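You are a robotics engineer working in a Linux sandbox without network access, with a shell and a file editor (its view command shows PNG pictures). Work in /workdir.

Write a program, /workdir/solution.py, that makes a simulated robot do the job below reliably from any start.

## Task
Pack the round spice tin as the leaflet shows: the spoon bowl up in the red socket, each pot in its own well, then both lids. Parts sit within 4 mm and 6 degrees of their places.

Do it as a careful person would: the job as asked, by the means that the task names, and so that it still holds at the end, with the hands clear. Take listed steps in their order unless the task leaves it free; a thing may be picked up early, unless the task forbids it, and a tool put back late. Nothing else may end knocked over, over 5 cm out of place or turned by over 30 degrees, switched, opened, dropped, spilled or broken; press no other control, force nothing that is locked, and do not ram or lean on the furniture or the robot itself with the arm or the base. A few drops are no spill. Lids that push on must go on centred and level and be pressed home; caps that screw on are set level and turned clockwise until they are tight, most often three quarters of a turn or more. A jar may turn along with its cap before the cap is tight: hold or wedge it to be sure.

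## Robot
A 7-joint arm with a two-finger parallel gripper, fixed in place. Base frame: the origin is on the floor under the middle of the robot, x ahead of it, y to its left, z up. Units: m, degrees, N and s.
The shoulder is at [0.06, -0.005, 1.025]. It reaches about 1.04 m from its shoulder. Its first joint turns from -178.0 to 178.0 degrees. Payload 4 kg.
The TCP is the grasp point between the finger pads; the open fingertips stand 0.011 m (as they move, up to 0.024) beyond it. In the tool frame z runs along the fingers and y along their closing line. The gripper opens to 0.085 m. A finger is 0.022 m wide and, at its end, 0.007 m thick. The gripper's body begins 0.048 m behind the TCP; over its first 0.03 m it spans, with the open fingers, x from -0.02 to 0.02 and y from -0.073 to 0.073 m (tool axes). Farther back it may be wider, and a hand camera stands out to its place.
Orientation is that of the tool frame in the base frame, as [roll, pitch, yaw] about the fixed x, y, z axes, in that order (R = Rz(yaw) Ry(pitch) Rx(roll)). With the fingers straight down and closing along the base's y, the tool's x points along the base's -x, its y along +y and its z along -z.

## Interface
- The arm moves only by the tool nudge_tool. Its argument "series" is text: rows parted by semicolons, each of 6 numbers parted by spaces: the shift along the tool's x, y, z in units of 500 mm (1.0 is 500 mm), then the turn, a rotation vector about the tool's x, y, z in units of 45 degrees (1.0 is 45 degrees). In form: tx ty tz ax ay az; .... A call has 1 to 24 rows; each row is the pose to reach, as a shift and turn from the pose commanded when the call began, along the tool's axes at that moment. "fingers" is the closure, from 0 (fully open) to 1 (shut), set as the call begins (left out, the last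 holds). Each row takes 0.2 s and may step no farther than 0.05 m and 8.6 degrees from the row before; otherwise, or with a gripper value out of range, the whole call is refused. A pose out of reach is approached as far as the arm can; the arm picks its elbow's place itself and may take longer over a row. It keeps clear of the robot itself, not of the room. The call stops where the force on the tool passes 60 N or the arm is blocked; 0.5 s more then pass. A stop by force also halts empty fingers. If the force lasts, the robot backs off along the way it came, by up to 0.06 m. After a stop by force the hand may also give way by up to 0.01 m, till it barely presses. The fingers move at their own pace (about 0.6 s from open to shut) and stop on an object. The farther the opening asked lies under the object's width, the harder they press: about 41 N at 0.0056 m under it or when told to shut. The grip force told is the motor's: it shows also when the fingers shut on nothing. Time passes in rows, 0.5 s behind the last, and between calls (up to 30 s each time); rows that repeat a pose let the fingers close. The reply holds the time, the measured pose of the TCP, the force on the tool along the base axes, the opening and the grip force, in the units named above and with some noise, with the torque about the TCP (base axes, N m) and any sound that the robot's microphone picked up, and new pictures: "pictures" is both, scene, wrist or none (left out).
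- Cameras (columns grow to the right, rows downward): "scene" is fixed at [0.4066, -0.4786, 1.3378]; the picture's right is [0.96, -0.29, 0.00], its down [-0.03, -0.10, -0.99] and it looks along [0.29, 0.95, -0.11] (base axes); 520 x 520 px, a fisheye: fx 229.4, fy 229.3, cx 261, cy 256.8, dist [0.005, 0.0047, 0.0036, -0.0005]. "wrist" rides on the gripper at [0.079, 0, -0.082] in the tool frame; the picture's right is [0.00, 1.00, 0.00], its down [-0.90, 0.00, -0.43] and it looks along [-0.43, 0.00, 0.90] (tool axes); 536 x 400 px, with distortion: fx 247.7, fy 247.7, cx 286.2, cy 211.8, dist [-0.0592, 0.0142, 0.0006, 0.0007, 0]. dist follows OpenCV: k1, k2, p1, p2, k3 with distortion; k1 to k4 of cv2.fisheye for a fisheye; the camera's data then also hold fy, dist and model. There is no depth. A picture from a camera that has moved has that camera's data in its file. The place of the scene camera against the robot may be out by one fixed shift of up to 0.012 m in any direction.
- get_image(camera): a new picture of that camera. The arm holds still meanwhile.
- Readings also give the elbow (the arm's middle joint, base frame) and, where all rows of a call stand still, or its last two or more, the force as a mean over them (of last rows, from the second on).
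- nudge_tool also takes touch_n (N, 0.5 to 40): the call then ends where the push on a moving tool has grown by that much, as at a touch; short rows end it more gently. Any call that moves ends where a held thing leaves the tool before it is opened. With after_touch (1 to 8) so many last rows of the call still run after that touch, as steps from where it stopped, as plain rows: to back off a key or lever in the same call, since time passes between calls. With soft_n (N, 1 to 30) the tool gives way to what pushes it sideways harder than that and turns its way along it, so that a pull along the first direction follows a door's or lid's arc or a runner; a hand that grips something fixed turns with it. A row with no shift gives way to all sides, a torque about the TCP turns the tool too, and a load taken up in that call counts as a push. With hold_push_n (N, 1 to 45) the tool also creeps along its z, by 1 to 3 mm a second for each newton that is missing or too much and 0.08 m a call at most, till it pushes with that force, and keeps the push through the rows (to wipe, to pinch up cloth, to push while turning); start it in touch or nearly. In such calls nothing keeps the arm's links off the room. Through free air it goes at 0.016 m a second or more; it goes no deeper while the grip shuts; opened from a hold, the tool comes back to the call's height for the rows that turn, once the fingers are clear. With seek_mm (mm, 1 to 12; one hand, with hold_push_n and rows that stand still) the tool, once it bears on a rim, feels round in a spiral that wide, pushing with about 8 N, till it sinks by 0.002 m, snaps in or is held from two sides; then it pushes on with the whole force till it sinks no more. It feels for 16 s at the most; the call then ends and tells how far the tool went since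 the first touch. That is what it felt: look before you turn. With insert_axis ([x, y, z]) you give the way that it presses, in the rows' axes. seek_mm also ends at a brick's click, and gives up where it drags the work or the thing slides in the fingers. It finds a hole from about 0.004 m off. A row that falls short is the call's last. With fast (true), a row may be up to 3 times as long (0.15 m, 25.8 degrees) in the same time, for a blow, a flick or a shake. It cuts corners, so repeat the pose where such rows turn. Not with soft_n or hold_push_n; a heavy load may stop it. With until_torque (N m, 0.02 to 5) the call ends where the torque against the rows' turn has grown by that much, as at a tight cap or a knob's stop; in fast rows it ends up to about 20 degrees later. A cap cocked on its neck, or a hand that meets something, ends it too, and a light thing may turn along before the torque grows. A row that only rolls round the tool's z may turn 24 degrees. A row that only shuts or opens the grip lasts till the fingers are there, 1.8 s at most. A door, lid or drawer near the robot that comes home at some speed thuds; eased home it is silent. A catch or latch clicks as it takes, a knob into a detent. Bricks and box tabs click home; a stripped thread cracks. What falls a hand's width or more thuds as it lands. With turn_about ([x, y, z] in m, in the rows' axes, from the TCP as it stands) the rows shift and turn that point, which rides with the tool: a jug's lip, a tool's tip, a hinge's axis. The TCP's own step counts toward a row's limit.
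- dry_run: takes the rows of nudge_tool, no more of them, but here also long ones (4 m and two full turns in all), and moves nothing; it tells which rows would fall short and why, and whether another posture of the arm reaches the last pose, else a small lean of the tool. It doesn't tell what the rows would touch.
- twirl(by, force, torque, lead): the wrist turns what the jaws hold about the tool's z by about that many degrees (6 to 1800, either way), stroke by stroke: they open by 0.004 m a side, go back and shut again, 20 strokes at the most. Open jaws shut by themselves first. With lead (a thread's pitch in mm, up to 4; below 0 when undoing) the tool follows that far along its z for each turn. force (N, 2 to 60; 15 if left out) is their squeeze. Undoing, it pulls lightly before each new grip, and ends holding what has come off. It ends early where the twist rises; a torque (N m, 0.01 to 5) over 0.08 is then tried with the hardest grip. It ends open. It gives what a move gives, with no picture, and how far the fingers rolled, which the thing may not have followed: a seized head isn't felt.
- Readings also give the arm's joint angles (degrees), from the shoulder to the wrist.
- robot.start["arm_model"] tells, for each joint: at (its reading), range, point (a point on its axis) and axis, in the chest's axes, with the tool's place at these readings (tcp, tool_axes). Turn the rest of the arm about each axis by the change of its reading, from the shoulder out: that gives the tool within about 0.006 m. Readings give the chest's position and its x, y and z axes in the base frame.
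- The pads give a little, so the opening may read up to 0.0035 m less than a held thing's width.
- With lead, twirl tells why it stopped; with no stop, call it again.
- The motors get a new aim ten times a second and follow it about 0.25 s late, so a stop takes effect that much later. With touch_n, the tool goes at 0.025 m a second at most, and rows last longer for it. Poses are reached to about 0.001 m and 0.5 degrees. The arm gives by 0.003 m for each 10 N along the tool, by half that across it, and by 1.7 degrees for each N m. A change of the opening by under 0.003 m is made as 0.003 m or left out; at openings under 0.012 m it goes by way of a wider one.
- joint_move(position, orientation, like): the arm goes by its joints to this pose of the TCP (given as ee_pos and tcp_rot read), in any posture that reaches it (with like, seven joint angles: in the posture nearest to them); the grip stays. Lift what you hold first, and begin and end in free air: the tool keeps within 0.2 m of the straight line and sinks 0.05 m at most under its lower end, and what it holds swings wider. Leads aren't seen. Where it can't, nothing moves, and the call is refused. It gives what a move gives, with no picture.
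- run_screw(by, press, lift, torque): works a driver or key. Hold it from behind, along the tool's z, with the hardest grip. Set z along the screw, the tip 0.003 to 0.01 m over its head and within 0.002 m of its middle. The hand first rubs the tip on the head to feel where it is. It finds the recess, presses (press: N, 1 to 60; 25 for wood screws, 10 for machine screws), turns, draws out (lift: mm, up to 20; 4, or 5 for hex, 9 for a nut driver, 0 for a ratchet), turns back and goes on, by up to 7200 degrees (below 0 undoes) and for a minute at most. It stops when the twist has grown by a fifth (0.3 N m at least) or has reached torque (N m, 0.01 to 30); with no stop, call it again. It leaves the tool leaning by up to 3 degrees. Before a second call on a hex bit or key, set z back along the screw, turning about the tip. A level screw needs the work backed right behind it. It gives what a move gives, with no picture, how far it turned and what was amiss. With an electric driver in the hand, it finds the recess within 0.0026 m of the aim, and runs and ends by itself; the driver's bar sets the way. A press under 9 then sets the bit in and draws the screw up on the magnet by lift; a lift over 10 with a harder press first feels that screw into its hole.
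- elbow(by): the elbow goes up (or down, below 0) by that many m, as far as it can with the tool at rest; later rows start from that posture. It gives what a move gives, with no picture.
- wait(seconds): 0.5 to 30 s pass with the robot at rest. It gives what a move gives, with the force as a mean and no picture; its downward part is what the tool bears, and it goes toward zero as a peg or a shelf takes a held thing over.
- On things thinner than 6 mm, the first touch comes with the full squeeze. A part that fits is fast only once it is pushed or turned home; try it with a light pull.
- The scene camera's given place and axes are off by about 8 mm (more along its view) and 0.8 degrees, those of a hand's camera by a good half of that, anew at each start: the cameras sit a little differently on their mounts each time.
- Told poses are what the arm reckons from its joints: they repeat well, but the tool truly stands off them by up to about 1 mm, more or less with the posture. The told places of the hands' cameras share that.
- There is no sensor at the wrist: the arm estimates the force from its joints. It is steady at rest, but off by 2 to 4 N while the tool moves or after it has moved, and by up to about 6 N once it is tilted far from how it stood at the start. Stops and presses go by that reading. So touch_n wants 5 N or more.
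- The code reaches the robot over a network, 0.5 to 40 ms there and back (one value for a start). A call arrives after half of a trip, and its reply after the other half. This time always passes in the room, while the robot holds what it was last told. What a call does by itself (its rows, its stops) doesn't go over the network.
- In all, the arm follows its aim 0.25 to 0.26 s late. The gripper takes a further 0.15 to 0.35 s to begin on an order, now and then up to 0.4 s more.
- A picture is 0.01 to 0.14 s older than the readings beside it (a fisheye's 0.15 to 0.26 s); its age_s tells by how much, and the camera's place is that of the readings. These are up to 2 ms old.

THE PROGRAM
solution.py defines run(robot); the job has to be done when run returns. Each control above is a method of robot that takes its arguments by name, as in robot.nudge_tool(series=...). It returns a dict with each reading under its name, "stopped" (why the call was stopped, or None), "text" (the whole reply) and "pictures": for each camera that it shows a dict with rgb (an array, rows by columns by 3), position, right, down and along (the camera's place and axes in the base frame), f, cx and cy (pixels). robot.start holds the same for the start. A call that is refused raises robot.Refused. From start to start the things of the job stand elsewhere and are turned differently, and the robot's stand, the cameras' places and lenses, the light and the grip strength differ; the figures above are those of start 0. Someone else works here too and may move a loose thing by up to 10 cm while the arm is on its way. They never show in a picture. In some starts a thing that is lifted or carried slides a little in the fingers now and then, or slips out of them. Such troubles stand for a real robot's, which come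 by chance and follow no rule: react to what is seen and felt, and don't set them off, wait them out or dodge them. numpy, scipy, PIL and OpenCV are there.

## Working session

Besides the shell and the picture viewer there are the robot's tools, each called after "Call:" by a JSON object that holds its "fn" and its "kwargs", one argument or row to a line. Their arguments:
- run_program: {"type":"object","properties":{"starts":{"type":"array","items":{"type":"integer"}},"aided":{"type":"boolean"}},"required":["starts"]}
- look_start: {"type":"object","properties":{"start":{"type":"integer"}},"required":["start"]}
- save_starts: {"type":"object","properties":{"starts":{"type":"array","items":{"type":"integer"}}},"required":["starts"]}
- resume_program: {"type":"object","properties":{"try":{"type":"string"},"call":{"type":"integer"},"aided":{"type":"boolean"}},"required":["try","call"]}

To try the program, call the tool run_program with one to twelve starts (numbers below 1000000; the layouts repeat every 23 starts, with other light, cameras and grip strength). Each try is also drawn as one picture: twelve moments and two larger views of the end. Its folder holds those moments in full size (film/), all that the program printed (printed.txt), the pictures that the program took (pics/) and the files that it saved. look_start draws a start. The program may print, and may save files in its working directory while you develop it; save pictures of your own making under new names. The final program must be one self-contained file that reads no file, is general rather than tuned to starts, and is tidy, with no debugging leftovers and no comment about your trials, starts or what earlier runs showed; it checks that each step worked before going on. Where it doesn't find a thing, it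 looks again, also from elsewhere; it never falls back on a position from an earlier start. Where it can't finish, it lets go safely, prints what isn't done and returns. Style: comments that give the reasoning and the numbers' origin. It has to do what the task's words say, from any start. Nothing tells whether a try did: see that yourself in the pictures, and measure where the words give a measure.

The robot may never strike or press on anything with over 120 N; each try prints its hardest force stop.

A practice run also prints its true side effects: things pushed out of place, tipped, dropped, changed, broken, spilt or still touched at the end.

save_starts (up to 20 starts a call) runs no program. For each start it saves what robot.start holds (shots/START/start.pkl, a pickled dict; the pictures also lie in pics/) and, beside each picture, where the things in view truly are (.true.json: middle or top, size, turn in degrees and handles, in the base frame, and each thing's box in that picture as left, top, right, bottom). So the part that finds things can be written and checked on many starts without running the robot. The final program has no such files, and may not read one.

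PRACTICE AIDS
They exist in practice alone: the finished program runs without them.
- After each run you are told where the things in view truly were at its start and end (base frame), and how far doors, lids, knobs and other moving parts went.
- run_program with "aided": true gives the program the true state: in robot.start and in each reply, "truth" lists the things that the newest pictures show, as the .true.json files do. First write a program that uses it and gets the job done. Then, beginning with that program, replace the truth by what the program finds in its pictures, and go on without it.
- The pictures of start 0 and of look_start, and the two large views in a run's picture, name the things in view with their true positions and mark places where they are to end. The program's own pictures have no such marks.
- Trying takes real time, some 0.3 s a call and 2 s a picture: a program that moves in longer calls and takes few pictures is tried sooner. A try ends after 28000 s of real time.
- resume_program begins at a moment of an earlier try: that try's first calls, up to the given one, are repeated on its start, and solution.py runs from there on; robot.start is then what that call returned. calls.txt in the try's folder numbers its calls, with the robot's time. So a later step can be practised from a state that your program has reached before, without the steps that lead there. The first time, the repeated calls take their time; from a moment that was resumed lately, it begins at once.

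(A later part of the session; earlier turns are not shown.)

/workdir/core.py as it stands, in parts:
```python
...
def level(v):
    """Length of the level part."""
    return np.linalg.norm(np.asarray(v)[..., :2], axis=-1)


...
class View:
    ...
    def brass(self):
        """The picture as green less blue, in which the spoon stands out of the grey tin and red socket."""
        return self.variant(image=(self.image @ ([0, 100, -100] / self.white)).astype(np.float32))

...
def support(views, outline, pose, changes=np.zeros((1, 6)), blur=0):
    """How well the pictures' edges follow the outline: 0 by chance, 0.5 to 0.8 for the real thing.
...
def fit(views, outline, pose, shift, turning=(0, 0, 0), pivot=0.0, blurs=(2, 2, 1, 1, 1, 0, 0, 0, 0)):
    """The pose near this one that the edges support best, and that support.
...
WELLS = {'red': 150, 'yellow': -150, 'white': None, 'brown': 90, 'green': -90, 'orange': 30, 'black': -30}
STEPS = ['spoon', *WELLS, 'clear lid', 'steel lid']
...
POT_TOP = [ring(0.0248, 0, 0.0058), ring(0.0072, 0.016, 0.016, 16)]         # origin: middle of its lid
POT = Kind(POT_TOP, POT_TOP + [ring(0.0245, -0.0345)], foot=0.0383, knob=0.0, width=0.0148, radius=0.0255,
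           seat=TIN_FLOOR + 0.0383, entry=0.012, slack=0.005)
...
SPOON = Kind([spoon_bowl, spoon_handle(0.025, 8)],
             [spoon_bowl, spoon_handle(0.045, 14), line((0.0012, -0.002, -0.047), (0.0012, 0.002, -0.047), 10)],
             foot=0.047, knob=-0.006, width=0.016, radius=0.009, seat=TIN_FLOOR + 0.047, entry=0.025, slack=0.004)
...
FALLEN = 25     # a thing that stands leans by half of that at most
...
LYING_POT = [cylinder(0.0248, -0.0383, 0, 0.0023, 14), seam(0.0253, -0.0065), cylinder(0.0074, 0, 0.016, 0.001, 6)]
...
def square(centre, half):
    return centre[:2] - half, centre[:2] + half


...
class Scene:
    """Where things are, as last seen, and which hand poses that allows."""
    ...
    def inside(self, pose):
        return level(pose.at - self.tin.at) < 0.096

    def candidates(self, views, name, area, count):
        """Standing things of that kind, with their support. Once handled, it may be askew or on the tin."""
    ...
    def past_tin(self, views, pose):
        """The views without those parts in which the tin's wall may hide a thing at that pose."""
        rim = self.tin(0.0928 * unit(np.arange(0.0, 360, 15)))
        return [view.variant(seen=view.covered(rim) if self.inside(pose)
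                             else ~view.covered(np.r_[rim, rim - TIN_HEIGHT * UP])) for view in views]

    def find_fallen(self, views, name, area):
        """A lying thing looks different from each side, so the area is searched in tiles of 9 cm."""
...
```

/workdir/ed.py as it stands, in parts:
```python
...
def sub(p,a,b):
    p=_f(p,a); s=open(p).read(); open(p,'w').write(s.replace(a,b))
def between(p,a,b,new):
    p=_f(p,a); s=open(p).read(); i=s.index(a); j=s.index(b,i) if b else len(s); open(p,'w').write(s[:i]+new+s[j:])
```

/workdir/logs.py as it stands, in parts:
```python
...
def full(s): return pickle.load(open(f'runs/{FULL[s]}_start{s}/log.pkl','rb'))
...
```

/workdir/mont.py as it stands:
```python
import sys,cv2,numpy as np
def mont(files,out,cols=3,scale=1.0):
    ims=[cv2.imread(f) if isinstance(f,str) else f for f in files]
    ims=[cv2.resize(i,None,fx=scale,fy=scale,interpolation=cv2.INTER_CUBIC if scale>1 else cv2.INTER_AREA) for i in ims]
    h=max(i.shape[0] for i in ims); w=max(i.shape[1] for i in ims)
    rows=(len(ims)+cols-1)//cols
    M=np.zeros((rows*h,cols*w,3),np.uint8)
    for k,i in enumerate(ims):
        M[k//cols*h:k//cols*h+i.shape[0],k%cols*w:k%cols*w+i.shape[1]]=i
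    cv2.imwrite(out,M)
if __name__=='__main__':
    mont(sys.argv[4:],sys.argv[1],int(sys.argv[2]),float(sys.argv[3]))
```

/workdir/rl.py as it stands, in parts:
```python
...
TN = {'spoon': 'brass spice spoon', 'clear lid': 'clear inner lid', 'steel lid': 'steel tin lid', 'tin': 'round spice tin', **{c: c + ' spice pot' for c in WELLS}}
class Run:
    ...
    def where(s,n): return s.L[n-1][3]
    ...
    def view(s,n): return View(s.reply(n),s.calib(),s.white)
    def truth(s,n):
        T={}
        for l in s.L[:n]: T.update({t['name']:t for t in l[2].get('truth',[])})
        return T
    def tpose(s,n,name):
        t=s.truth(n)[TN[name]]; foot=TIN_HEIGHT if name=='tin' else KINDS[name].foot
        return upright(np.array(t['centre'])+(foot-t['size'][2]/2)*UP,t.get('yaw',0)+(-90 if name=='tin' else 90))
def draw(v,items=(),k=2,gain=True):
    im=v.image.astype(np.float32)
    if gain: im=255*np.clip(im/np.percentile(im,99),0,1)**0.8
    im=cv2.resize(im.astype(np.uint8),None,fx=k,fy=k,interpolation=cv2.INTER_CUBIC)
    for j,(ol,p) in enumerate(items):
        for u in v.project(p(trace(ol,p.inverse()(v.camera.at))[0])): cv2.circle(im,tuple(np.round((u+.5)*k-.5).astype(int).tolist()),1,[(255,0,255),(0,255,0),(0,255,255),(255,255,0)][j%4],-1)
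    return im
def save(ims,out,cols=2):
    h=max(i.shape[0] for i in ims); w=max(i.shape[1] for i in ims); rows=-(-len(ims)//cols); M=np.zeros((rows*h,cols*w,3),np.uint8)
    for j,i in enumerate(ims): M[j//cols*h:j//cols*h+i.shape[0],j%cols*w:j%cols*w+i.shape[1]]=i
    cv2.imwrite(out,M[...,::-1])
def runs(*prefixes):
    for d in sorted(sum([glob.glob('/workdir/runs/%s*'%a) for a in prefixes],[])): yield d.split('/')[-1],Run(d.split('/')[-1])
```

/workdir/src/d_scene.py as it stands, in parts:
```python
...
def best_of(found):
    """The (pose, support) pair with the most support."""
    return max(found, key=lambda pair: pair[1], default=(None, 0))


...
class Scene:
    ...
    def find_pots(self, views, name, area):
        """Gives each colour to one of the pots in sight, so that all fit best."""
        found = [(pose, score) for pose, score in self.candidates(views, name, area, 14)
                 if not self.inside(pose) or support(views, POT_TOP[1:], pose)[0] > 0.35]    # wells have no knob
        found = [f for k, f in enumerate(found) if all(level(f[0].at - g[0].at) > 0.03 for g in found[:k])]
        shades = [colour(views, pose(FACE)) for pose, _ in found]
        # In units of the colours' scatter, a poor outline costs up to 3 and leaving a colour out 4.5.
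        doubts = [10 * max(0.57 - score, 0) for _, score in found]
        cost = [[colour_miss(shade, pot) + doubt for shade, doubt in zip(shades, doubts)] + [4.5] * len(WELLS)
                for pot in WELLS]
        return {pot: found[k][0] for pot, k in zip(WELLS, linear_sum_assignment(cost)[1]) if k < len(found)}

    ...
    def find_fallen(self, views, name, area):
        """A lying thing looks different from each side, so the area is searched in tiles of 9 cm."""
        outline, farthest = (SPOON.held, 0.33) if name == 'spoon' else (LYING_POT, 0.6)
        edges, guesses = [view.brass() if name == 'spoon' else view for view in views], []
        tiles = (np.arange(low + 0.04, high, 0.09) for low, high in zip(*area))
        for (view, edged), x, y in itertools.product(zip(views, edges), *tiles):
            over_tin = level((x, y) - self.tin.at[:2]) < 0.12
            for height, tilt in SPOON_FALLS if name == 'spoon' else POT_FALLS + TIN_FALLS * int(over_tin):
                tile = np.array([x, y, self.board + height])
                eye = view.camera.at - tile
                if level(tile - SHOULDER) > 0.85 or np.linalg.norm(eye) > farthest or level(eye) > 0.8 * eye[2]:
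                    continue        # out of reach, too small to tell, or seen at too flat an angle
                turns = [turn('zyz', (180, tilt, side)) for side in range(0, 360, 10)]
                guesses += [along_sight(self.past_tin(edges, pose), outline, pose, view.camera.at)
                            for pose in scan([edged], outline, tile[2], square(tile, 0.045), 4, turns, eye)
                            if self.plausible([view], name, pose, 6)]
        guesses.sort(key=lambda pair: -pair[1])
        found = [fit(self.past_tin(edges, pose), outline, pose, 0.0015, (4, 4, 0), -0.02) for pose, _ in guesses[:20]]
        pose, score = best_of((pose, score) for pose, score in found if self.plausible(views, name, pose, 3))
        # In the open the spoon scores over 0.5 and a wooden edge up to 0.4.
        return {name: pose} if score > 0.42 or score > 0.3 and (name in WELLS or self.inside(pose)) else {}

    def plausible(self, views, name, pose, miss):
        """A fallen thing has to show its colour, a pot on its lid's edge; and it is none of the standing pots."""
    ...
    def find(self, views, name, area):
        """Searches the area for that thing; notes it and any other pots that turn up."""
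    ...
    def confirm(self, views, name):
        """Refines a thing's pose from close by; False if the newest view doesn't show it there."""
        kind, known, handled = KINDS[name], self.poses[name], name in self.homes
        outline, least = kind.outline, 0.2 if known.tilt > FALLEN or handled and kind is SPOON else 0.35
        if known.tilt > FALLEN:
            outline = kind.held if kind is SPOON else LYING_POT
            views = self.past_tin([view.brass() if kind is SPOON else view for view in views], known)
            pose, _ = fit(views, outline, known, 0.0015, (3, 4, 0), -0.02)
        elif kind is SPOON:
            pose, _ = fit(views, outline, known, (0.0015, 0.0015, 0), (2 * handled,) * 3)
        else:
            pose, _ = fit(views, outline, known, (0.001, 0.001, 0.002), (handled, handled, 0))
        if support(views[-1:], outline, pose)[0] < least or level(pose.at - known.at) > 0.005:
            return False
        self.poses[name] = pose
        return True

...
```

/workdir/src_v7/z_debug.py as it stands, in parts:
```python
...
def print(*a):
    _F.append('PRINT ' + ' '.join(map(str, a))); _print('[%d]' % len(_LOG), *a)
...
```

View /workdir/v/a.png

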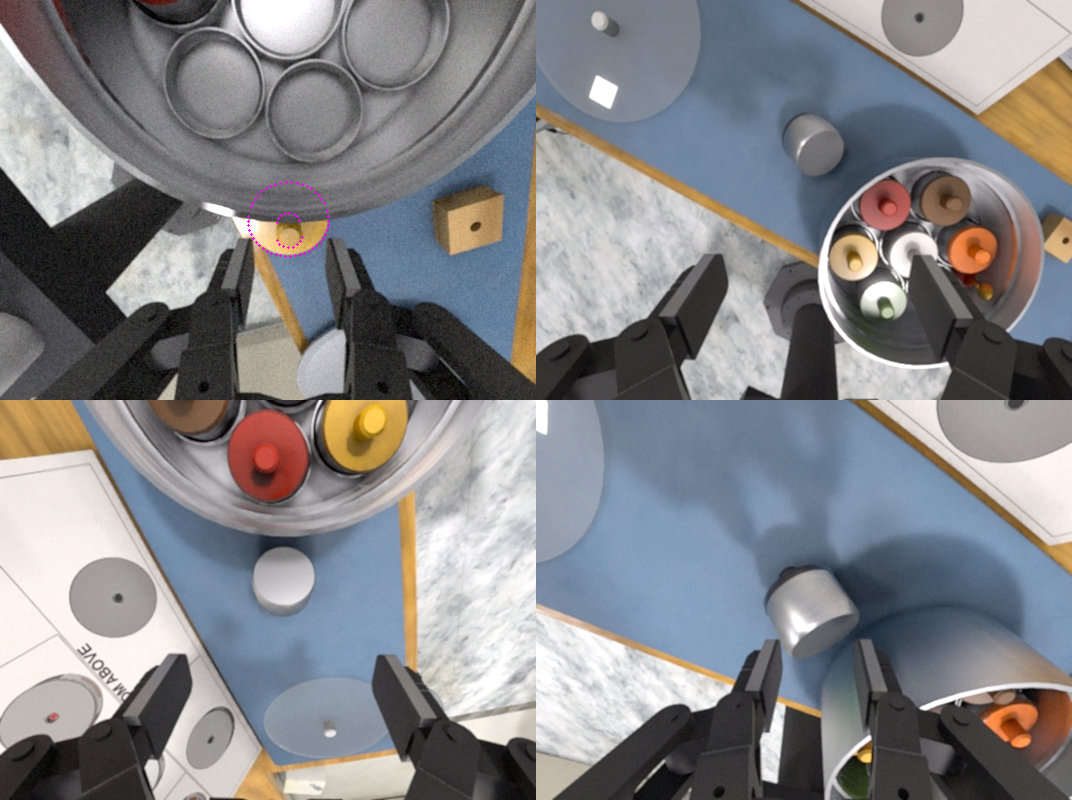

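```bash
cd /workdir && cat > t61.py <<'EOF'
from rl import *
R=Run('036_start69'); ns=[n for n in R.pics if n>288][:3]; ims=[draw(R.view(n),[],1) for n in ns]; print(ns)
R=Run('036_start68'); ns=[n for n in R.pics if n>273][:3]; ims+=[draw(R.view(n),[],1) for n in ns]; print(ns)
save(ims,'v/a.png',3)
# knob support for handled pots
for nm,R in runs('036'):
    txt=open(R.dir+'/full.txt').read().split('\n'); last=0
    import re
    for l in txt:
        m=re.match(r'(\d+) ',l)
        if m: last=int(m.group(1))
        m=re.match(r'   find (\w+) True .* tilt (\d+)/(\d+)',l)
        if m and m.group(1) in WELLS and 'locate>move' in R.where(last) and int(m.group(2))<25:
            ns=[k for k in R.pics if k<=last][-3:]
            if 'look_down' not in R.where(ns[0]): continue
            vs=[R.view(k) for k in ns]; p=R.tpose(last,m.group(1)); sc=Scene(); sc.tin=R.tpose(last,'tin'); sc.homes={m.group(1):p}
            c=sc.candidates(vs,m.group(1),square(p.at,0.025),2)
            print(nm,last,l.strip(),[(round(s,2),round(float(support(vs,POT_TOP[1:],q)[0]),2),round(float(support(sc.past_tin(vs,q),POT_TOP[1:],q)[0]),2)) for q,s in c[:1]])
EOF
python t61.py
```

```text
[290, 291, 293]
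[275, 276, 278]
036_start68 43 find red True [ 1.1 -0.  -1.2] tilt 2/0 [(0.71, 0.52, 0.52)]
036_start68 109 find yellow True [ 0.3  0.4 -1.6] tilt 2/0 [(0.75, 0.45, 0.45)]
036_start68 116 find yellow True [ 0.3  0.2 -1.1] tilt 2/0 [(0.76, 0.45, 0.45)]
036_start68 120 find yellow True [ 0.5 -0.2 -2.1] tilt 3/0 [(0.75, 0.5, 0.5)]
036_start68 148 find white True [ 0.8 -0.4 -1.4] tilt 2/0 [(0.76, 0.51, 0.51)]
036_start68 152 find white True [ 1.  -0.3 -2. ] tilt 2/0 [(0.76, 0.51, 0.51)]
036_start68 184 find brown True [ 1.7  0.1 -3. ] tilt 2/0 [(0.55, 0.31, 0.31)]
036_start68 249 find green True [ 0.3 -0.2 -1.7] tilt 2/0 [(0.72, 0.47, 0.48)]
036_start69 44 find red True [ 0.2  0.6 -1.2] tilt 24/27 [(0.39, 0.13, 0.12)]
036_start69 101 find yellow True [-0.1 -0.3 -2.3] tilt 2/0 [(0.78, 0.46, 0.46)]
036_start69 156 find white True [-0.5  0.9 -2.3] tilt 1/0 [(0.8, 0.52, 0.52)]
036_start69 236 find brown True [-0.3  0.6 -3. ] tilt 3/0 [(0.65, 0.39, 0.4)]
036_start69 264 find green True [-0.3  0.  -2.2] tilt 3/0 [(0.71, 0.52, 0.53)]
036_start70 53 find yellow True [ 0.5 -0.6 -1.5] tilt 2/0 [(0.7, 0.46, 0.46)]
036_start70 57 find yellow True [ 0.2 -0.9 -1.1] tilt 2/0 [(0.66, 0.38, 0.38)]
036_start70 87 find white True [ 0.9 -0.6 -1.3] tilt 2/0 [(0.7, 0.47, 0.47)]
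036_start70 117 find brown True [-0.2 -0.6 -1.5] tilt 2/0 [(0.52, 0.39, 0.4)]
036_start70 121 find brown True [ 0.5 -0.3 -2.9] tilt 2/0 [(0.5, 0.37, 0.38)]
036_start70 149 find green True [-0.  -0.1 -0.7] tilt 2/0 [(0.64, 0.4, 0.4)]
036_start70 177 find orange True [ 1.1  0.3 -1.4] tilt 2/0 [(0.69, 0.45, 0.46)]
036_start70 225 find black True [ 0.1 -0.1 -1.5] tilt 2/0 [(0.57, 0.29, 0.29)]
036_start71 54 find red True [ 0.6 -0.4 -3.7] tilt 2/0 [(0.6, 0.36, 0.36)]
036_start71 82 find yellow True [-0.4 -0.3 -1.7] tilt 1/0 [(0.69, 0.47, 0.41)]
036_start71 86 find yellow True [-0.2 -0.5 -2.2] tilt 1/0 [(0.66, 0.44, 0.4)]
036_start71 93 find yellow True [-0.2 -0.4 -2.2] tilt 1/0 [(0.65, 0.43, 0.4)]
036_start71 100 find yellow True [-0.3 -0.3 -2.2] tilt 2/0 [(0.63, 0.37, 0.33)]
036_start71 107 find yellow True [-0.2 -0.3 -2. ] tilt 1/0 [(0.62, 0.36, 0.32)]
036_start71 114 find yellow True [ 0.1 -0.3 -2.1] tilt 2/0 [(0.63, 0.41, 0.36)]
036_start72 43 find red True [ 0.4  0.2 -1.1] tilt 4/0 [(0.68, 0.51, 0.51)]
036_start72 71 find yellow True [ 0.2 -0.1 -1. ] tilt 2/0 [(0.71, 0.46, 0.47)]
036_start72 82 find yellow True [-0.1  0.  -1. ] tilt 2/0 [(0.72, 0.52, 0.53)]
036_start72 110 find white True [ 0.9 -0.3 -1.4] tilt 2/0 [(0.74, 0.54, 0.54)]
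036_start72 138 find brown True [ 1.2 -0.6 -2.4] tilt 3/0 [(0.58, 0.42, 0.43)]
036_start72 142 find brown True [ 0.7 -0.3 -2.6] tilt 2/0 [(0.6, 0.45, 0.45)]
036_start72 171 find green True [-0.3 -0.9 -0.6] tilt 3/0 [(0.62, 0.39, 0.39)]
036_start72 200 find orange True [ 0.1  0.3 -0.5] tilt 2/0 [(0.65, 0.48, 0.48)]
036_start72 204 find orange True [ 0.9 -0.4 -1.9] tilt 2/0 [(0.69, 0.56, 0.57)]
036_start72 232 find black True [ -2.7 -11.4  -0.9] tilt 4/137 [(0.41, 0.0, 0.0)]
036_start72 239 find black True [ -3.  -11.7  -2.1] tilt 5/137 [(0.4, 0.06, 0.06)]
036_start72 246 find black True [ -3.  -11.5  -1.2] tilt 4/137 [(0.39, 0.06, 0.06)]
036_start72 253 find black True [ -2.8 -11.6  -2.1] tilt 5/137 [(0.39, 0.06, 0.06)]
036_start72 260 find black True [ -3.  -11.4  -1.9] tilt 4/137 [(0.38, 0.02, 0.02)]
```

View /workdir/v/a.png

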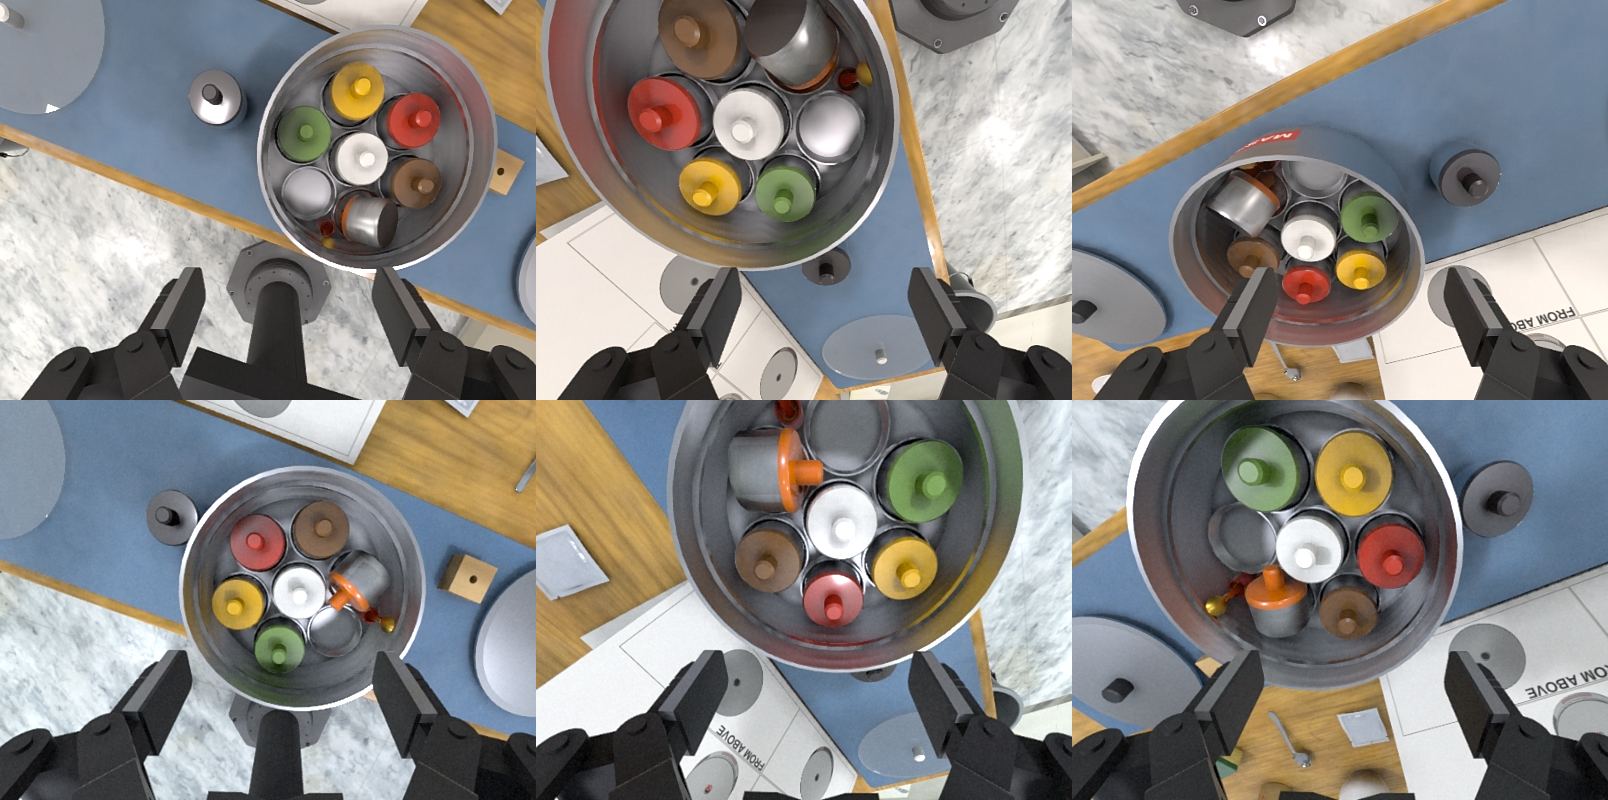

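```bash
cd /workdir && cat > t62.py <<'EOF'
from rl import *
import re
# knob support of candidates inside the tin that are not pots
out=[]; real=[]
for nm,R in runs('036'):
    for last in R.pics:
        if not R.where(last).endswith('pick>locate>move'): continue
        ns=[k for k in R.pics if k<=last][-3:]
        if 'look_down' not in R.where(ns[0]): continue
        sc=Scene(); sc.tin=R.tpose(last,'tin'); vs=[R.view(k) for k in ns]
        if level(vs[0].camera.at-sc.tin.at)>0.16: continue
        if len(out)>150: break
        sc.homes={'red':None}; T=R.truth(last)
        for q,s in sc.candidates(vs,'red',square(sc.tin.at,0.09),8):
            if not sc.inside(q): continue
            d,t,c=min((np.linalg.norm(q.at-R.tpose(last,c).at),T[TN[c]]['tilt'],c) for c in WELLS if TN[c] in T)
            k=round(float(support(vs,POT_TOP[1:],q)[0]),2)
            (real if d<0.005 and t<10 else out).append((k,round(s,2),c if d<0.03 else 'well',t,round(1000*d)))
print(sorted(out)[::-1][:14]); print(sorted(real)[:14], len(real))
EOF
time python t62.py
```

```text
[(0.73, 0.59, 'yellow', 0, 6), (0.59, 0.65, 'white', 0, 6), (0.59, 0.51, 'orange', 0, 6), (0.58, 0.42, 'orange', 0, 10), (0.56, 0.5, 'red', 0, 7), (0.56, 0.4, 'orange', 0, 12), (0.51, 0.49, 'red', 0, 8), (0.51, 0.41, 'red', 0, 8), (0.46, 0.48, 'yellow', 0, 9), (0.45, 0.43, 'yellow', 0, 6), (0.36, 0.35, 'red', 0, 10), (0.36, 0.3, 'red', 0, 27), (0.34, 0.45, 'brown', 0, 9), (0.31, 0.47, 'brown', 0, 7)]
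[(0.15, 0.46, 'red', 0, 3), (0.17, 0.49, 'red', 0, 3), (0.19, 0.44, 'red', 0, 5), (0.19, 0.47, 'red', 0, 3), (0.2, 0.49, 'red', 0, 4), (0.28, 0.35, 'green', 0, 1), (0.28, 0.35, 'green', 0, 1), (0.29, 0.34, 'green', 0, 1), (0.33, 0.38, 'yellow', 0, 2), (0.33, 0.38, 'yellow', 0, 2), (0.33, 0.53, 'yellow', 0, 2), (0.34, 0.38, 'yellow', 0, 1), (0.34, 0.53, 'yellow', 0, 1), (0.35, 0.53, 'yellow', 0, 2)] 310
real	0m39.484s
user	0m39.451s
sys	0m0.172s
```

```bash
cd /workdir && sed -i "s/^print(sorted(out).*/print([o for o in sorted(out)[::-1] if o[2]=='well' or o[3]>10][:20])/" t62.py && python t62.py
```

```text
[(0.22, 0.43, 'red', 27, 4), (0.21, 0.43, 'red', 27, 5), (0.19, 0.42, 'red', 27, 5), (0.18, 0.36, 'red', 27, 5), (0.18, 0.32, 'well', 0, 128), (0.18, 0.31, 'well', 0, 76), (0.17, 0.34, 'yellow', 29, 6), (0.17, 0.32, 'well', 0, 128), (0.16, 0.29, 'well', 0, 68), (0.16, 0.28, 'well', 0, 112), (0.15, 0.31, 'well', 0, 75), (0.15, 0.29, 'well', 86, 84), (0.15, 0.29, 'well', 0, 62), (0.15, 0.28, 'well', 0, 60), (0.14, 0.4, 'red', 27, 6), (0.14, 0.32, 'well', 0, 63), (0.14, 0.31, 'well', 0, 75), (0.14, 0.3, 'well', 89, 55), (0.14, 0.29, 'well', 0, 106), (0.14, 0.27, 'well', 0, 59)]
```

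```bash
cd /workdir && cat > /tmp/e.py <<'EOF'
from ed import *
sub('d_scene.py', '''        found = [(pose, score) for pose, score in self.candidates(views, name, area, 14)
                 if not self.inside(pose) or support(views, POT_TOP[1:], pose)[0] > 0.35]    # wells have no knob
''', '''        # An empty well or a fallen pot's bottom is as round as a lid, but scores under 0.2 for its knob.
        found = [(pose, score) for pose, score in self.candidates(views, name, area, 14)
                 if not (self.inside(pose) or name in self.homes) or support(views, POT_TOP[1:], pose)[0] > 0.25]
''')
between('d_scene.py', "        if known.tilt > FALLEN:\n            outline = kind.held", "        elif kind is SPOON:", '''        if 'lid' not in name:
            views = self.past_tin(views, known)
        if known.tilt > FALLEN:
            outline = kind.held if kind is SPOON else LYING_POT
            views = [view.brass() if kind is SPOON else view for view in views]
            pose, _ = fit(views, outline, known, 0.0015, (3, 4, 0), -0.02)
''')
EOF
PYTHONPATH=. python /tmp/e.py; ./mk.sh x_pot.py; cat > t63.py <<'EOF'
from rl import *
R=Run('036_start71'); sc=Scene(); sc.tin=R.tpose(88,'tin'); p=R.tpose(88,'yellow'); sc.poses['yellow']=p; sc.homes['yellow']=p
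vs=[R.view(n) for n in (83,84,86,88)]; print(sc.confirm(vs,'yellow'), support(sc.past_tin(vs[-1:],p),POT.outline,sc.poses['yellow']))
R=Run('036_start72'); sc=Scene(); sc.tin=R.tpose(229,'tin'); p=R.tpose(200,'black'); sc.homes['black']=p; sc.packed=STEPS[:7]
vs=[R.view(n) for n in (229,230,232)]; print(sc.find(vs,'black',square(p.at,0.13)),sc.poses['black'].at,sc.poses['black'].tilt)
EOF
python t63.py
```

```text
1499 core.py
True [0.5]
True [0.61 0.3  0.83] 46.718904468626654
```

```bash
cd /workdir && cat > t63.py <<'EOF'
from rl import *
import core,re
_b=core.best_of
def bo(found):
    found=list(found); global LAST; LAST=found; return _b(found)
core.best_of=bo
for nm,R in runs('036'):
    last=0; seen=set()
    for l in open(R.dir+'/full.txt').read().split('\n'):
        m=re.match(r'(\d+) ',l)
        if m: last=int(m.group(1))
        m=re.match(r'PRINT (?:fell|set) (\w+).* (\d+)$',l)
        if m and int(m.group(2))>25 and 'z -' not in l:
            name=m.group(1); ns=[k for k in R.pics if k>last][:3]
            sc=Scene(); sc.tin=R.tpose(ns[-1],'tin'); t=R.truth(ns[-1])[TN[name]]; sc.homes[name]=None; sc.packed=STEPS[:STEPS.index(name)]
            vs=[R.view(n) for n in ns]; r=sc.find_fallen(vs,name,square(np.array(t['centre']),0.05))
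            seen=[]
            for p,s in sorted(LAST,key=lambda x:-x[1]):
                if any(np.linalg.norm(p.at-q.at)<0.008 for q in seen): continue
                seen.append(p)
            print(nm,last,name,t['tilt'],[('%.0f'%p.tilt,'d%.0f'%(1000*np.linalg.norm(p((0,0,-0.011))-t['centre'])),round(float(support(sc.past_tin(vs,p),LYING_POT,p)[0]),2),'k%.2f'%support(sc.past_tin(vs,p),LYING_POT[-1:],p)[0]) for p in seen[:3]])
EOF
python t63.py
```

```text
036_start68 67 yellow 57 [('57', 'd1', 0.37, 'k0.32'), ('130', 'd23', 0.18, 'k0.13'), ('101', 'd20', 0.17, 'k0.08')]
036_start68 210 green 137 [('138', 'd0', 0.41, 'k-0.03'), ('111', 'd15', 0.16, 'k0.02')]
036_start68 229 green 67 [('68', 'd1', 0.4, 'k0.36'), ('159', 'd45', 0.29, 'k0.03'), ('81', 'd9', 0.19, 'k0.10')]
036_start68 273 orange 83 [('83', 'd1', 0.4, 'k0.28'), ('45', 'd18', 0.19, 'k0.01')]
036_start69 39 red 27 [('24', 'd2', 0.48, 'k0.42'), ('16', 'd14', 0.31, 'k0.16'), ('141', 'd9', 0.28, 'k-0.03')]
036_start69 75 yellow 89 [('89', 'd1', 0.43, 'k0.33'), ('102', 'd12', 0.23, 'k0.24'), ('135', 'd22', 0.19, 'k0.20')]
036_start69 125 white 86 [('87', 'd1', 0.38, 'k0.25'), ('135', 'd66', 0.31, 'k0.17'), ('143', 'd60', 0.3, 'k0.18')]
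036_start69 184 brown 137 []
036_start69 288 orange 137 []
036_start70 200 black 89 [('88', 'd0', 0.44, 'k0.41'), ('101', 'd20', 0.36, 'k0.02'), ('38', 'd7', 0.24, 'k0.19')]
036_start72 227 black 137 [('149', 'd5', 0.41, 'k-0.01'), ('47', 'd16', 0.41, 'k-0.03'), ('29', 'd10', 0.33, 'k0.02')]
```

```bash
cd /workdir && cat > /tmp/e.py <<'EOF'
from ed import *
sub('d_scene.py', '''        pose, score = best_of((pose, score) for pose, score in found if self.plausible(views, name, pose, 3))
''', '''        # A pot's two ends look alike, but for the knob, which shows unless it points down.
        pose, score = best_of((pose, score) for pose, score in found if self.plausible(views, name, pose, 3)
                              and (name == 'spoon' or pose.tilt > 100 or support(views, outline[-1:], pose)[0] > 0.15))
''')
EOF
PYTHONPATH=. python /tmp/e.py; ./mk.sh x_pot.py; python t63.py | cut -c1-120
```

```text
1501 core.py
036_start68 67 yellow 57 [('57', 'd1', 0.37, 'k0.32'), ('130', 'd23', 0.18, 'k0.13'), ('101', 'd20', 0.17, 'k0.08')]
036_start68 210 green 137 [('138', 'd0', 0.41, 'k-0.03'), ('111', 'd15', 0.16, 'k0.02')]
036_start68 229 green 67 [('68', 'd1', 0.4, 'k0.36'), ('159', 'd45', 0.29, 'k0.03'), ('129', 'd33', 0.18, 'k0.13')]
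036_start68 273 orange 83 [('83', 'd1', 0.4, 'k0.28')]
036_start69 39 red 27 [('24', 'd2', 0.48, 'k0.42'), ('16', 'd14', 0.31, 'k0.16'), ('141', 'd9', 0.28, 'k-0.03')]
036_start69 75 yellow 89 [('89', 'd1', 0.43, 'k0.33'), ('102', 'd12', 0.23, 'k0.24'), ('135', 'd22', 0.19, 'k0.20')]
036_start69 125 white 86 [('87', 'd1', 0.38, 'k0.25'), ('135', 'd66', 0.31, 'k0.17'), ('143', 'd60', 0.3, 'k0.18')]
036_start69 184 brown 137 []
036_start69 288 orange 137 []
036_start70 200 black 89 [('88', 'd0', 0.44, 'k0.41'), ('101', 'd20', 0.36, 'k0.02'), ('38', 'd7', 0.24, 'k0.19')]
036_start72 227 black 137 [('149', 'd5', 0.41, 'k-0.01'), ('135', 'd13', 0.29, 'k0.03'), ('127', 'd14', 0.28, 'k0.00')]
```

Call:
{"fn": "run_program", "kwargs": {
  "starts": [71,72,73,74,75,76],
  "aided": true
}}

```text
start 71: the program ran to its end; ended at 1892 s after 340 calls; force stops 0; side effects: st chilli on the floor; st salt was dropped, not set down; st cumin was dropped, not set down; st saffron was dropped, not set down; st turmeric was dropped, not set down; st chilli was dropped, not set down; picture: runs/037_start71/film.png
truly, at the start (base frame, m): round spice tin middle [0.53, 0.195, 0.832], turned 86.0 degrees; white spice pot middle [0.642, 0.329, 0.816], turned -90.0 degrees; yellow spice pot middle [0.518, 0.022, 0.816], turned -90.0 degrees; red spice pot middle [0.498, 0.406, 0.816], turned -90.0 degrees; green spice pot middle [0.494, 0.329, 0.816], turned -90.0 degrees; brown spice pot middle [0.638, 0.406, 0.816], turned -90.0 degrees; black spice pot middle [0.568, 0.324, 0.816], turned -90.0 degrees; orange spice pot middle [0.568, 0.401, 0.816], turned -90.0 degrees; brass spice spoon middle [0.618, 0.021, 0.822], turned -90.0 degrees; clear inner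 lid middle [0.568, 0.554, 0.798], turned -90.0 degrees; steel tin lid middle [0.525, -0.15, 0.807], turned -157.0 degrees; long blue board middle [0.568, 0.194, 0.784], turned -90.0 degrees; spoon rest middle [0.618, 0.022, 0.8], turned -90.0 degrees
truly, at the end (base frame, m): round spice tin middle [0.53, 0.195, 0.832], turned 86.0 degrees; white spice pot middle [0.529, 0.193, 0.82], turned -96.0 degrees; yellow spice pot middle [0.474, 0.168, 0.82], turned -125.0 degrees; green spice pot middle [0.527, 0.134, 0.82], turned 75.0 degrees; brown spice pot middle [0.534, 0.256, 0.82], turned -40.0 degrees; black spice pot middle [0.563, 0.243, 0.855], turned -74.0 degrees; orange spice pot middle [0.585, 0.22, 0.82], turned -65.0 degrees; brass spice spoon middle [0.609, 0.19, 0.822], turned 86.0 degrees; clear inner lid middle [0.568, 0.554, 0.798], turned -90.0 degrees; steel tin lid middle [0.525, -0.15, 0.807], turned -157.0 degrees; spice leaflet middle [0.78, 0.39, 0.913], turned -90.0 degrees; long blue board middle [0.568, 0.194, 0.784], turned -90.0 degrees; foil sachet middle [0.809, 0.11, 0.784], turned -99.0 degrees; teacup middle [0.897, 0.688, 0.816], turned 98.0 degrees; saucer middle [0.897, 0.678, 0.79], turned -90.0 degrees; spoon rest middle [0.618, 0.022, 0.8], turned -90.0 degrees
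truly, parts that move: kettle lid turns from 0 (shut) to 82 (open) degrees: -0 at the start, -0 to -0 on the way, -0 at the end
[40] fell red r 606 z -764 tilt 89
[41] FLOOR red
[44] yellow it was not where it had been seen
[56] fell yellow r 133 z 27 tilt 0
[88] fell white r 151 z 27 tilt 0
[116] fell brown r 204 z 27 tilt 0
[145] fell green r 60 z 39 tilt 27
[180] fell orange r 203 z 25 tilt 89
[200] set orange 0
[228] fell black r 59 z 66 tilt 79
[256] black there was no room or reach for the hand
[279] black it was not found
[298] black it was not found
[317] black it was not found
[340] black it was not found
[340] FAILED black

start 72: the program ran to its end; ended at 1892 s after 367 calls; force stops 0; side effects: st chilli on the floor; st chilli was dropped, not set down; st cardamom was dropped, not set down; st saffron was dropped, not set down; st cumin was dropped, not set down; picture: runs/037_start72/film.png
truly, at the start (base frame, m): round spice tin middle [0.573, 0.175, 0.832], turned 3.0 degrees; white spice pot middle [0.692, 0.329, 0.816], turned -90.0 degrees; yellow spice pot middle [0.528, 0.02, 0.816], turned -95.0 degrees; red spice pot middle [0.548, 0.406, 0.816], turned -90.0 degrees; green spice pot middle [0.544, 0.329, 0.816], turned -90.0 degrees; brown spice pot middle [0.688, 0.406, 0.816], turned -90.0 degrees; black spice pot middle [0.618, 0.324, 0.816], turned -90.0 degrees; orange spice pot middle [0.618, 0.401, 0.816], turned -90.0 degrees; clear inner lid middle [0.618, 0.554, 0.798], turned -90.0 degrees; steel tin lid middle [0.603, -0.206, 0.807], turned 106.0 degrees; spoon rest middle [0.668, 0.022, 0.8], turned -90.0 degrees; sponge middle [0.83, -0.16, 0.796]
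truly, at the end (base frame, m): round spice tin middle [0.573, 0.175, 0.832], turned 3.0 degrees; white spice pot middle [0.572, 0.174, 0.82], turned -135.0 degrees; yellow spice pot middle [0.539, 0.226, 0.82], turned 154.0 degrees; red spice pot middle [0.287, 0.841, 0.025], turned -34.0 degrees; green spice pot middle [0.511, 0.172, 0.82], turned -166.0 degrees; brown spice pot middle [0.634, 0.178, 0.82], turned -103.0 degrees; black spice pot middle [0.604, 0.219, 0.824], turned -103.0 degrees; orange spice pot middle [0.606, 0.124, 0.82], turned -22.0 degrees; clear inner lid middle [0.618, 0.554, 0.798], turned -90.0 degrees; steel tin lid middle [0.603, -0.206, 0.807], turned 106.0 degrees; spoon rest middle [0.668, 0.022, 0.8], turned -90.0 degrees; long blue board middle [0.618, 0.194, 0.784], turned -90.0 degrees
truly, parts that move: kettle lid turns from 0 (shut) to 82 (open) degrees: -0 at the start, -0 to -0 on the way, -0 at the end; dial turns from 0 (shut) to 355 (open) degrees: 0 at the start, 0 to 0 on the way, 0 at the end
[38] fell red r 212 z 24 tilt 137
[49] red it slipped out of the fingers
[62] red it was not found
[62] FLOOR red
[72] fell yellow r 36 z 43 tilt 0
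[105] fell white r 124 z 27 tilt 0
[134] fell brown r 164 z 27 tilt 0
[166] fell green r 138 z 27 tilt 0
[195] fell orange r 355 z 16 tilt 89
[217] set orange 89
[232] set orange 0
[243] orange it slipped out of the fingers
[272] fell black r 54 z 35 tilt 70
[292] black it was not found
[298] black it was not where it had been seen
[320] black there was no room or reach for the hand
[348] black it was not found
[367] black it was not found
[367] FAILED black

start 73: the program ran to its end; ended at 1278 s after 220 calls; force stops 0; side effects: none; picture: runs/037_start73/film.png
truly, at the start (base frame, m): round spice tin middle [0.668, 0.024, 0.832], turned -90.0 degrees; white spice pot middle [0.742, 0.179, 0.816], turned -90.0 degrees; yellow spice pot middle [0.568, -0.119, 0.816], turned 16.0 degrees; red spice pot middle [0.598, 0.256, 0.816], turned -90.0 degrees; green spice pot middle [0.594, 0.179, 0.816], turned -90.0 degrees; brown spice pot middle [0.738, 0.256, 0.816], turned -90.0 degrees; black spice pot middle [0.668, 0.174, 0.816], turned -90.0 degrees; orange spice pot middle [0.668, 0.251, 0.816], turned -90.0 degrees; brass spice spoon middle [0.718, -0.129, 0.822], turned -90.0 degrees; clear inner lid middle [0.668, 0.404, 0.798], turned -90.0 degrees; steel tin lid middle [0.644, -0.339, 0.807], turned -71.0 degrees; spoon rest middle [0.718, -0.128, 0.8], turned -90.0 degrees
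truly, at the end (base frame, m): round spice tin middle [0.668, 0.024, 0.832], turned -90.0 degrees; white spice pot middle [0.668, 0.023, 0.82], turned -116.0 degrees; yellow spice pot middle [0.721, 0.053, 0.82], turned 49.0 degrees; red spice pot middle [0.72, -0.006, 0.82], turned -61.0 degrees; green spice pot middle [0.594, 0.179, 0.816], turned -90.0 degrees; brown spice pot middle [0.669, 0.088, 0.817], turned -132.0 degrees; black spice pot middle [0.668, 0.174, 0.816], turned -90.0 degrees; orange spice pot middle [0.668, 0.251, 0.816], turned -90.0 degrees; brass spice spoon middle [0.589, 0.024, 0.822], turned -88.0 degrees; clear inner lid middle [0.668, 0.404, 0.798], turned -90.0 degrees; steel tin lid middle [0.644, -0.339, 0.807], turned -71.0 degrees; spoon rest middle [0.718, -0.128, 0.8], turned -90.0 degrees; long blue board middle [0.668, 0.044, 0.784], turned -90.0 degrees; sponge middle [0.88, -0.31, 0.796]
truly, parts that move: kettle switch turns from 0 (shut) to 14 (open) degrees: -0 at the start, -0 to -0 on the way, -0 at the end; kettle lid turns from 0 (shut) to 82 (open) degrees: -0 at the start, -0 to -0 on the way, -0 at the end
[38] fell red r 222 z 36 tilt 39
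[60] set red 0
[87] fell yellow r 151 z 27 tilt 0
[115] fell white r 147 z 27 tilt 0
[144] fell brown r 65 z 28 tilt 137
[160] brown it was not found
[175] brown it was not found
[190] brown it was not found
[205] brown it was not found
[220] brown it was not found
[220] FAILED brown

start 74: the program ran to its end; ended at 702 s after 105 calls; force stops 0; side effects: none; picture: runs/037_start74/film.png
truly, at the start (base frame, m): round spice tin middle [0.618, 0.124, 0.832], turned -90.0 degrees; white spice pot middle [0.692, 0.279, 0.816], turned -90.0 degrees; yellow spice pot middle [0.538, -0.057, 0.816], turned -95.0 degrees; red spice pot middle [0.548, 0.356, 0.816], turned -90.0 degrees; green spice pot middle [0.519, 0.284, 0.816], turned -88.0 degrees; brown spice pot middle [0.688, 0.356, 0.816], turned -90.0 degrees; black spice pot middle [0.618, 0.274, 0.816], turned -90.0 degrees; orange spice pot middle [0.618, 0.351, 0.816], turned -90.0 degrees; brass spice spoon middle [0.668, -0.029, 0.822], turned -90.0 degrees; clear inner lid middle [0.618, 0.504, 0.798], turned -90.0 degrees; steel tin lid middle [0.599, -0.226, 0.807], turned -11.0 degrees; long blue board middle [0.618, 0.144, 0.784], turned -90.0 degrees
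truly, at the end (base frame, m): round spice tin middle [0.616, 0.124, 0.832], turned -90.0 degrees; white spice pot middle [0.692, 0.279, 0.816], turned -90.0 degrees; yellow spice pot middle [0.538, -0.057, 0.816], turned -95.0 degrees; red spice pot middle [0.566, 0.155, 0.817], turned -120.0 degrees; green spice pot middle [0.519, 0.284, 0.816], turned -88.0 degrees; brown spice pot middle [0.688, 0.356, 0.816], turned -90.0 degrees; black spice pot middle [0.618, 0.274, 0.816], turned -90.0 degrees; orange spice pot middle [0.618, 0.351, 0.816], turned -90.0 degrees; brass spice spoon middle [0.537, 0.124, 0.822], turned -91.0 degrees; clear inner lid middle [0.618, 0.504, 0.798], turned -90.0 degrees; steel tin lid middle [0.599, -0.226, 0.807], turned -11.0 degrees; spoon rest middle [0.668, -0.028, 0.8], turned -90.0 degrees; sponge middle [0.83, -0.21, 0.796]
truly, parts that move: kettle switch turns from 0 (shut) to 14 (open) degrees: -0 at the start, -0 to -0 on the way, -0 at the end
[49] fell red r 59 z 28 tilt 137
[61] red it was not found
[72] red it was not found
[83] red it was not found
[94] red it was not found
[105] red it was not found
[105] FAILED red

start 75: the program ran to its end; ended at 450 s after 116 calls; force stops 0; side effects: st chilli on the floor; picture: runs/037_start75/film.png
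truly, at the start (base frame, m): round spice tin middle [0.668, 0.024, 0.832], turned -90.0 degrees; white spice pot middle [0.742, 0.179, 0.816], turned -90.0 degrees; yellow spice pot middle [0.769, -0.159, 0.816], turned -84.0 degrees; red spice pot middle [0.598, 0.256, 0.816], turned -90.0 degrees; green spice pot middle [0.594, 0.179, 0.816], turned -90.0 degrees; brown spice pot middle [0.738, 0.256, 0.816], turned -90.0 degrees; black spice pot middle [0.668, 0.174, 0.816], turned -90.0 degrees; orange spice pot middle [0.668, 0.251, 0.816], turned -90.0 degrees; clear inner lid middle [0.668, 0.404, 0.798], turned -90.0 degrees; steel tin lid middle [0.67, -0.341, 0.807], turned -10.0 degrees; long blue board middle [0.668, 0.044, 0.784], turned -90.0 degrees
truly, at the end (base frame, m): round spice tin middle [0.668, 0.024, 0.832], turned -90.0 degrees; white spice pot middle [0.669, 0.08, 0.817], turned -161.0 degrees; yellow spice pot middle [0.721, 0.054, 0.82], turned -14.0 degrees; green spice pot middle [0.594, 0.178, 0.816], turned -89.0 degrees; brown spice pot middle [0.738, 0.256, 0.816], turned -90.0 degrees; black spice pot middle [0.668, 0.174, 0.816], turned -90.0 degrees; orange spice pot middle [0.672, 0.254, 0.816], turned -94.0 degrees; clear inner lid middle [0.668, 0.404, 0.798], turned -90.0 degrees; steel tin lid middle [0.67, -0.341, 0.807], turned -10.0 degrees
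[38] fell red r 949 z -764 tilt 89
[39] FLOOR red
[49] fell yellow r 52 z 32 tilt 83
[70] set yellow 0
[99] fell white r 57 z 28 tilt 137
[112] white there is no way there
[113] white there is no way there
[114] white there is no way there
[115] white there is no way there
[116] white there is no way there
[116] FAILED white

start 76: the program ran to its end; ended at 810 s after 111 calls; force stops 0; side effects: none; picture: runs/037_start76/film.png
truly, at the start (base frame, m): round spice tin middle [0.668, 0.124, 0.832], turned -90.0 degrees; white spice pot middle [0.742, 0.279, 0.816], turned -90.0 degrees; yellow spice pot middle [0.568, -0.063, 0.816], turned -139.0 degrees; red spice pot middle [0.598, 0.356, 0.816], turned -90.0 degrees; green spice pot middle [0.594, 0.279, 0.816], turned -90.0 degrees; brown spice pot middle [0.738, 0.356, 0.816], turned -90.0 degrees; black spice pot middle [0.668, 0.274, 0.816], turned -90.0 degrees; orange spice pot middle [0.668, 0.351, 0.816], turned -90.0 degrees; clear inner lid middle [0.668, 0.504, 0.798], turned -90.0 degrees; steel tin lid middle [0.642, -0.231, 0.807], turned -22.0 degrees; long blue board middle [0.668, 0.144, 0.784], turned -90.0 degrees; spoon rest middle [0.718, -0.028, 0.8], turned -90.0 degrees
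truly, at the end (base frame, m): round spice tin middle [0.668, 0.123, 0.832], turned -90.0 degrees; white spice pot middle [0.742, 0.279, 0.816], turned -90.0 degrees; yellow spice pot middle [0.568, -0.063, 0.816], turned -139.0 degrees; red spice pot middle [0.617, 0.336, 0.814], turned -135.0 degrees; green spice pot middle [0.588, 0.284, 0.816], turned -92.0 degrees; brown spice pot middle [0.738, 0.356, 0.816], turned -90.0 degrees; black spice pot middle [0.675, 0.277, 0.816], turned -91.0 degrees; orange spice pot middle [0.668, 0.351, 0.816], turned -90.0 degrees; brass spice spoon middle [0.589, 0.124, 0.822], turned -89.0 degrees; clear inner lid middle [0.668, 0.504, 0.798], turned -90.0 degrees; steel tin lid middle [0.642, -0.231, 0.807], turned -22.0 degrees; long blue board middle [0.668, 0.144, 0.784], turned -90.0 degrees; spice leaflet middle [0.88, 0.34, 0.913], turned -90.0 degrees; spoon rest middle [0.718, -0.028, 0.8], turned -90.0 degrees; foil sachet middle [0.909, 0.059, 0.784], turned -99.0 degrees
[39] fell red r 119 z 25 tilt 89
[51] red it was not found
[66] red it was not found
[77] red it was not found
[92] red it was not found
[111] set red 89
[111] FAILED red
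```

```bash
cd /workdir && cat > t61.py <<'EOF'
from rl import *
ims=[]
for nm,a in (('037_start76',39),('037_start74',49),('037_start73',144)):
    R=Run(nm); ns=[n for n in R.pics if n>a][:3]; ims+=[draw(R.view(n),[],1) for n in ns]; print(ns)
save(ims,'v/a.png',3)
EOF
python t61.py; sed -n '/^99 /,$p' runs/037_start75/full.txt | cut -c1-200
```

```text
[41, 42, 44]
[51, 52, 54]
[146, 147, 149]
99 place>_line_up>fingers t305.9 [0.6645, 0.019, 0.9607] gap0.0 F[-1.5, 1.8, -0.5]   
PRINT fell white r 57 z 28 tilt 137
100 recover>fingers t307.8 [0.6645, 0.019, 0.9607] gap22.9 F[-1.5, 1.8, -0.5]   
101 pick>locate>look_down>move t309.2 [0.6435, 0.0829, 0.9689] gap85.3 F[-1.0, 1.1, 0.1]   PIC
102 pick>locate>move t313.6 [0.704, 0.0976, 0.9365] gap85.3 F[1.1, -0.1, -0.8]   PIC
103 pick>locate>move t318.7 [0.7044, 0.0908, 0.9356] gap85.3 F[-1.3, 2.1, -0.2]   
104 pick>locate>move t322.0 [0.7051, 0.0861, 0.937] gap85.3 F[-1.3, -0.2, -0.7]   PIC
   find_fallen white [-56.  -31.1 -20.9] tilt 137/137
   find white True [-56.  -31.1 -20.9] tilt 137/137
105 pick>locate>look_down>move t356.6 [0.5584, 0.0371, 0.9304] gap85.3 F[0.2, 1.1, -0.9]   PIC
106 pick>locate>move t361.1 [0.6201, 0.0472, 0.9205] gap85.3 F[-0.9, 1.2, 0.9]   PIC
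107 pick>locate>move t366.1 [0.62, 0.0401, 0.9212] gap85.3 F[-1.6, 0.3, 0.2]   
108 pick>locate>move t369.5 [0.6204, 0.0368, 0.9208] gap85.3 F[-0.4, 2.2, -0.4]   PIC
   find_fallen white None
   find white False [-56.  -31.1 -20.9] tilt 137/137
109 pick>locate>move t404.0 [0.5195, -0.1491, 1.1397] gap85.3 F[1.0, 1.9, -1.7]   PIC
110 pick>locate>move t406.4 [0.5207, 0.1192, 1.1395] gap85.3 F[0.7, -1.1, -0.5]   PIC
111 pick>locate>move t409.0 [0.5201, 0.4204, 1.1404] gap85.3 F[-0.4, -0.7, -1.3]   PIC
   find white True [-154.3  740.2   14.2] tilt 3/137
112 pick>locate>look_down>move t413.9 [0.4181, 0.645, 0.9847] gap85.3 F[0.9, 0.5, 1.7]   PIC
PRINT white there is no way there
113 pick>locate>look_down>move t423.2 [0.4173, 0.6442, 0.9852] gap85.3 F[2.0, 0.3, -0.4]   PIC
PRINT white there is no way there
114 pick>locate>look_down>move t432.3 [0.4174, 0.6443, 0.9837] gap85.3 F[-0.5, 2.2, 0.5]   PIC
PRINT white there is no way there
115 pick>locate>look_down>move t441.1 [0.4178, 0.6441, 0.985] gap85.3 F[-0.4, 1.8, 0.6]   PIC
PRINT white there is no way there
116 pick>locate>look_down>move t449.8 [0.4171, 0.6439, 0.9842] gap85.3 F[-0.2, 1.8, 1.1]   PIC
PRINT white there is no way there
PRINT FAILED white
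```

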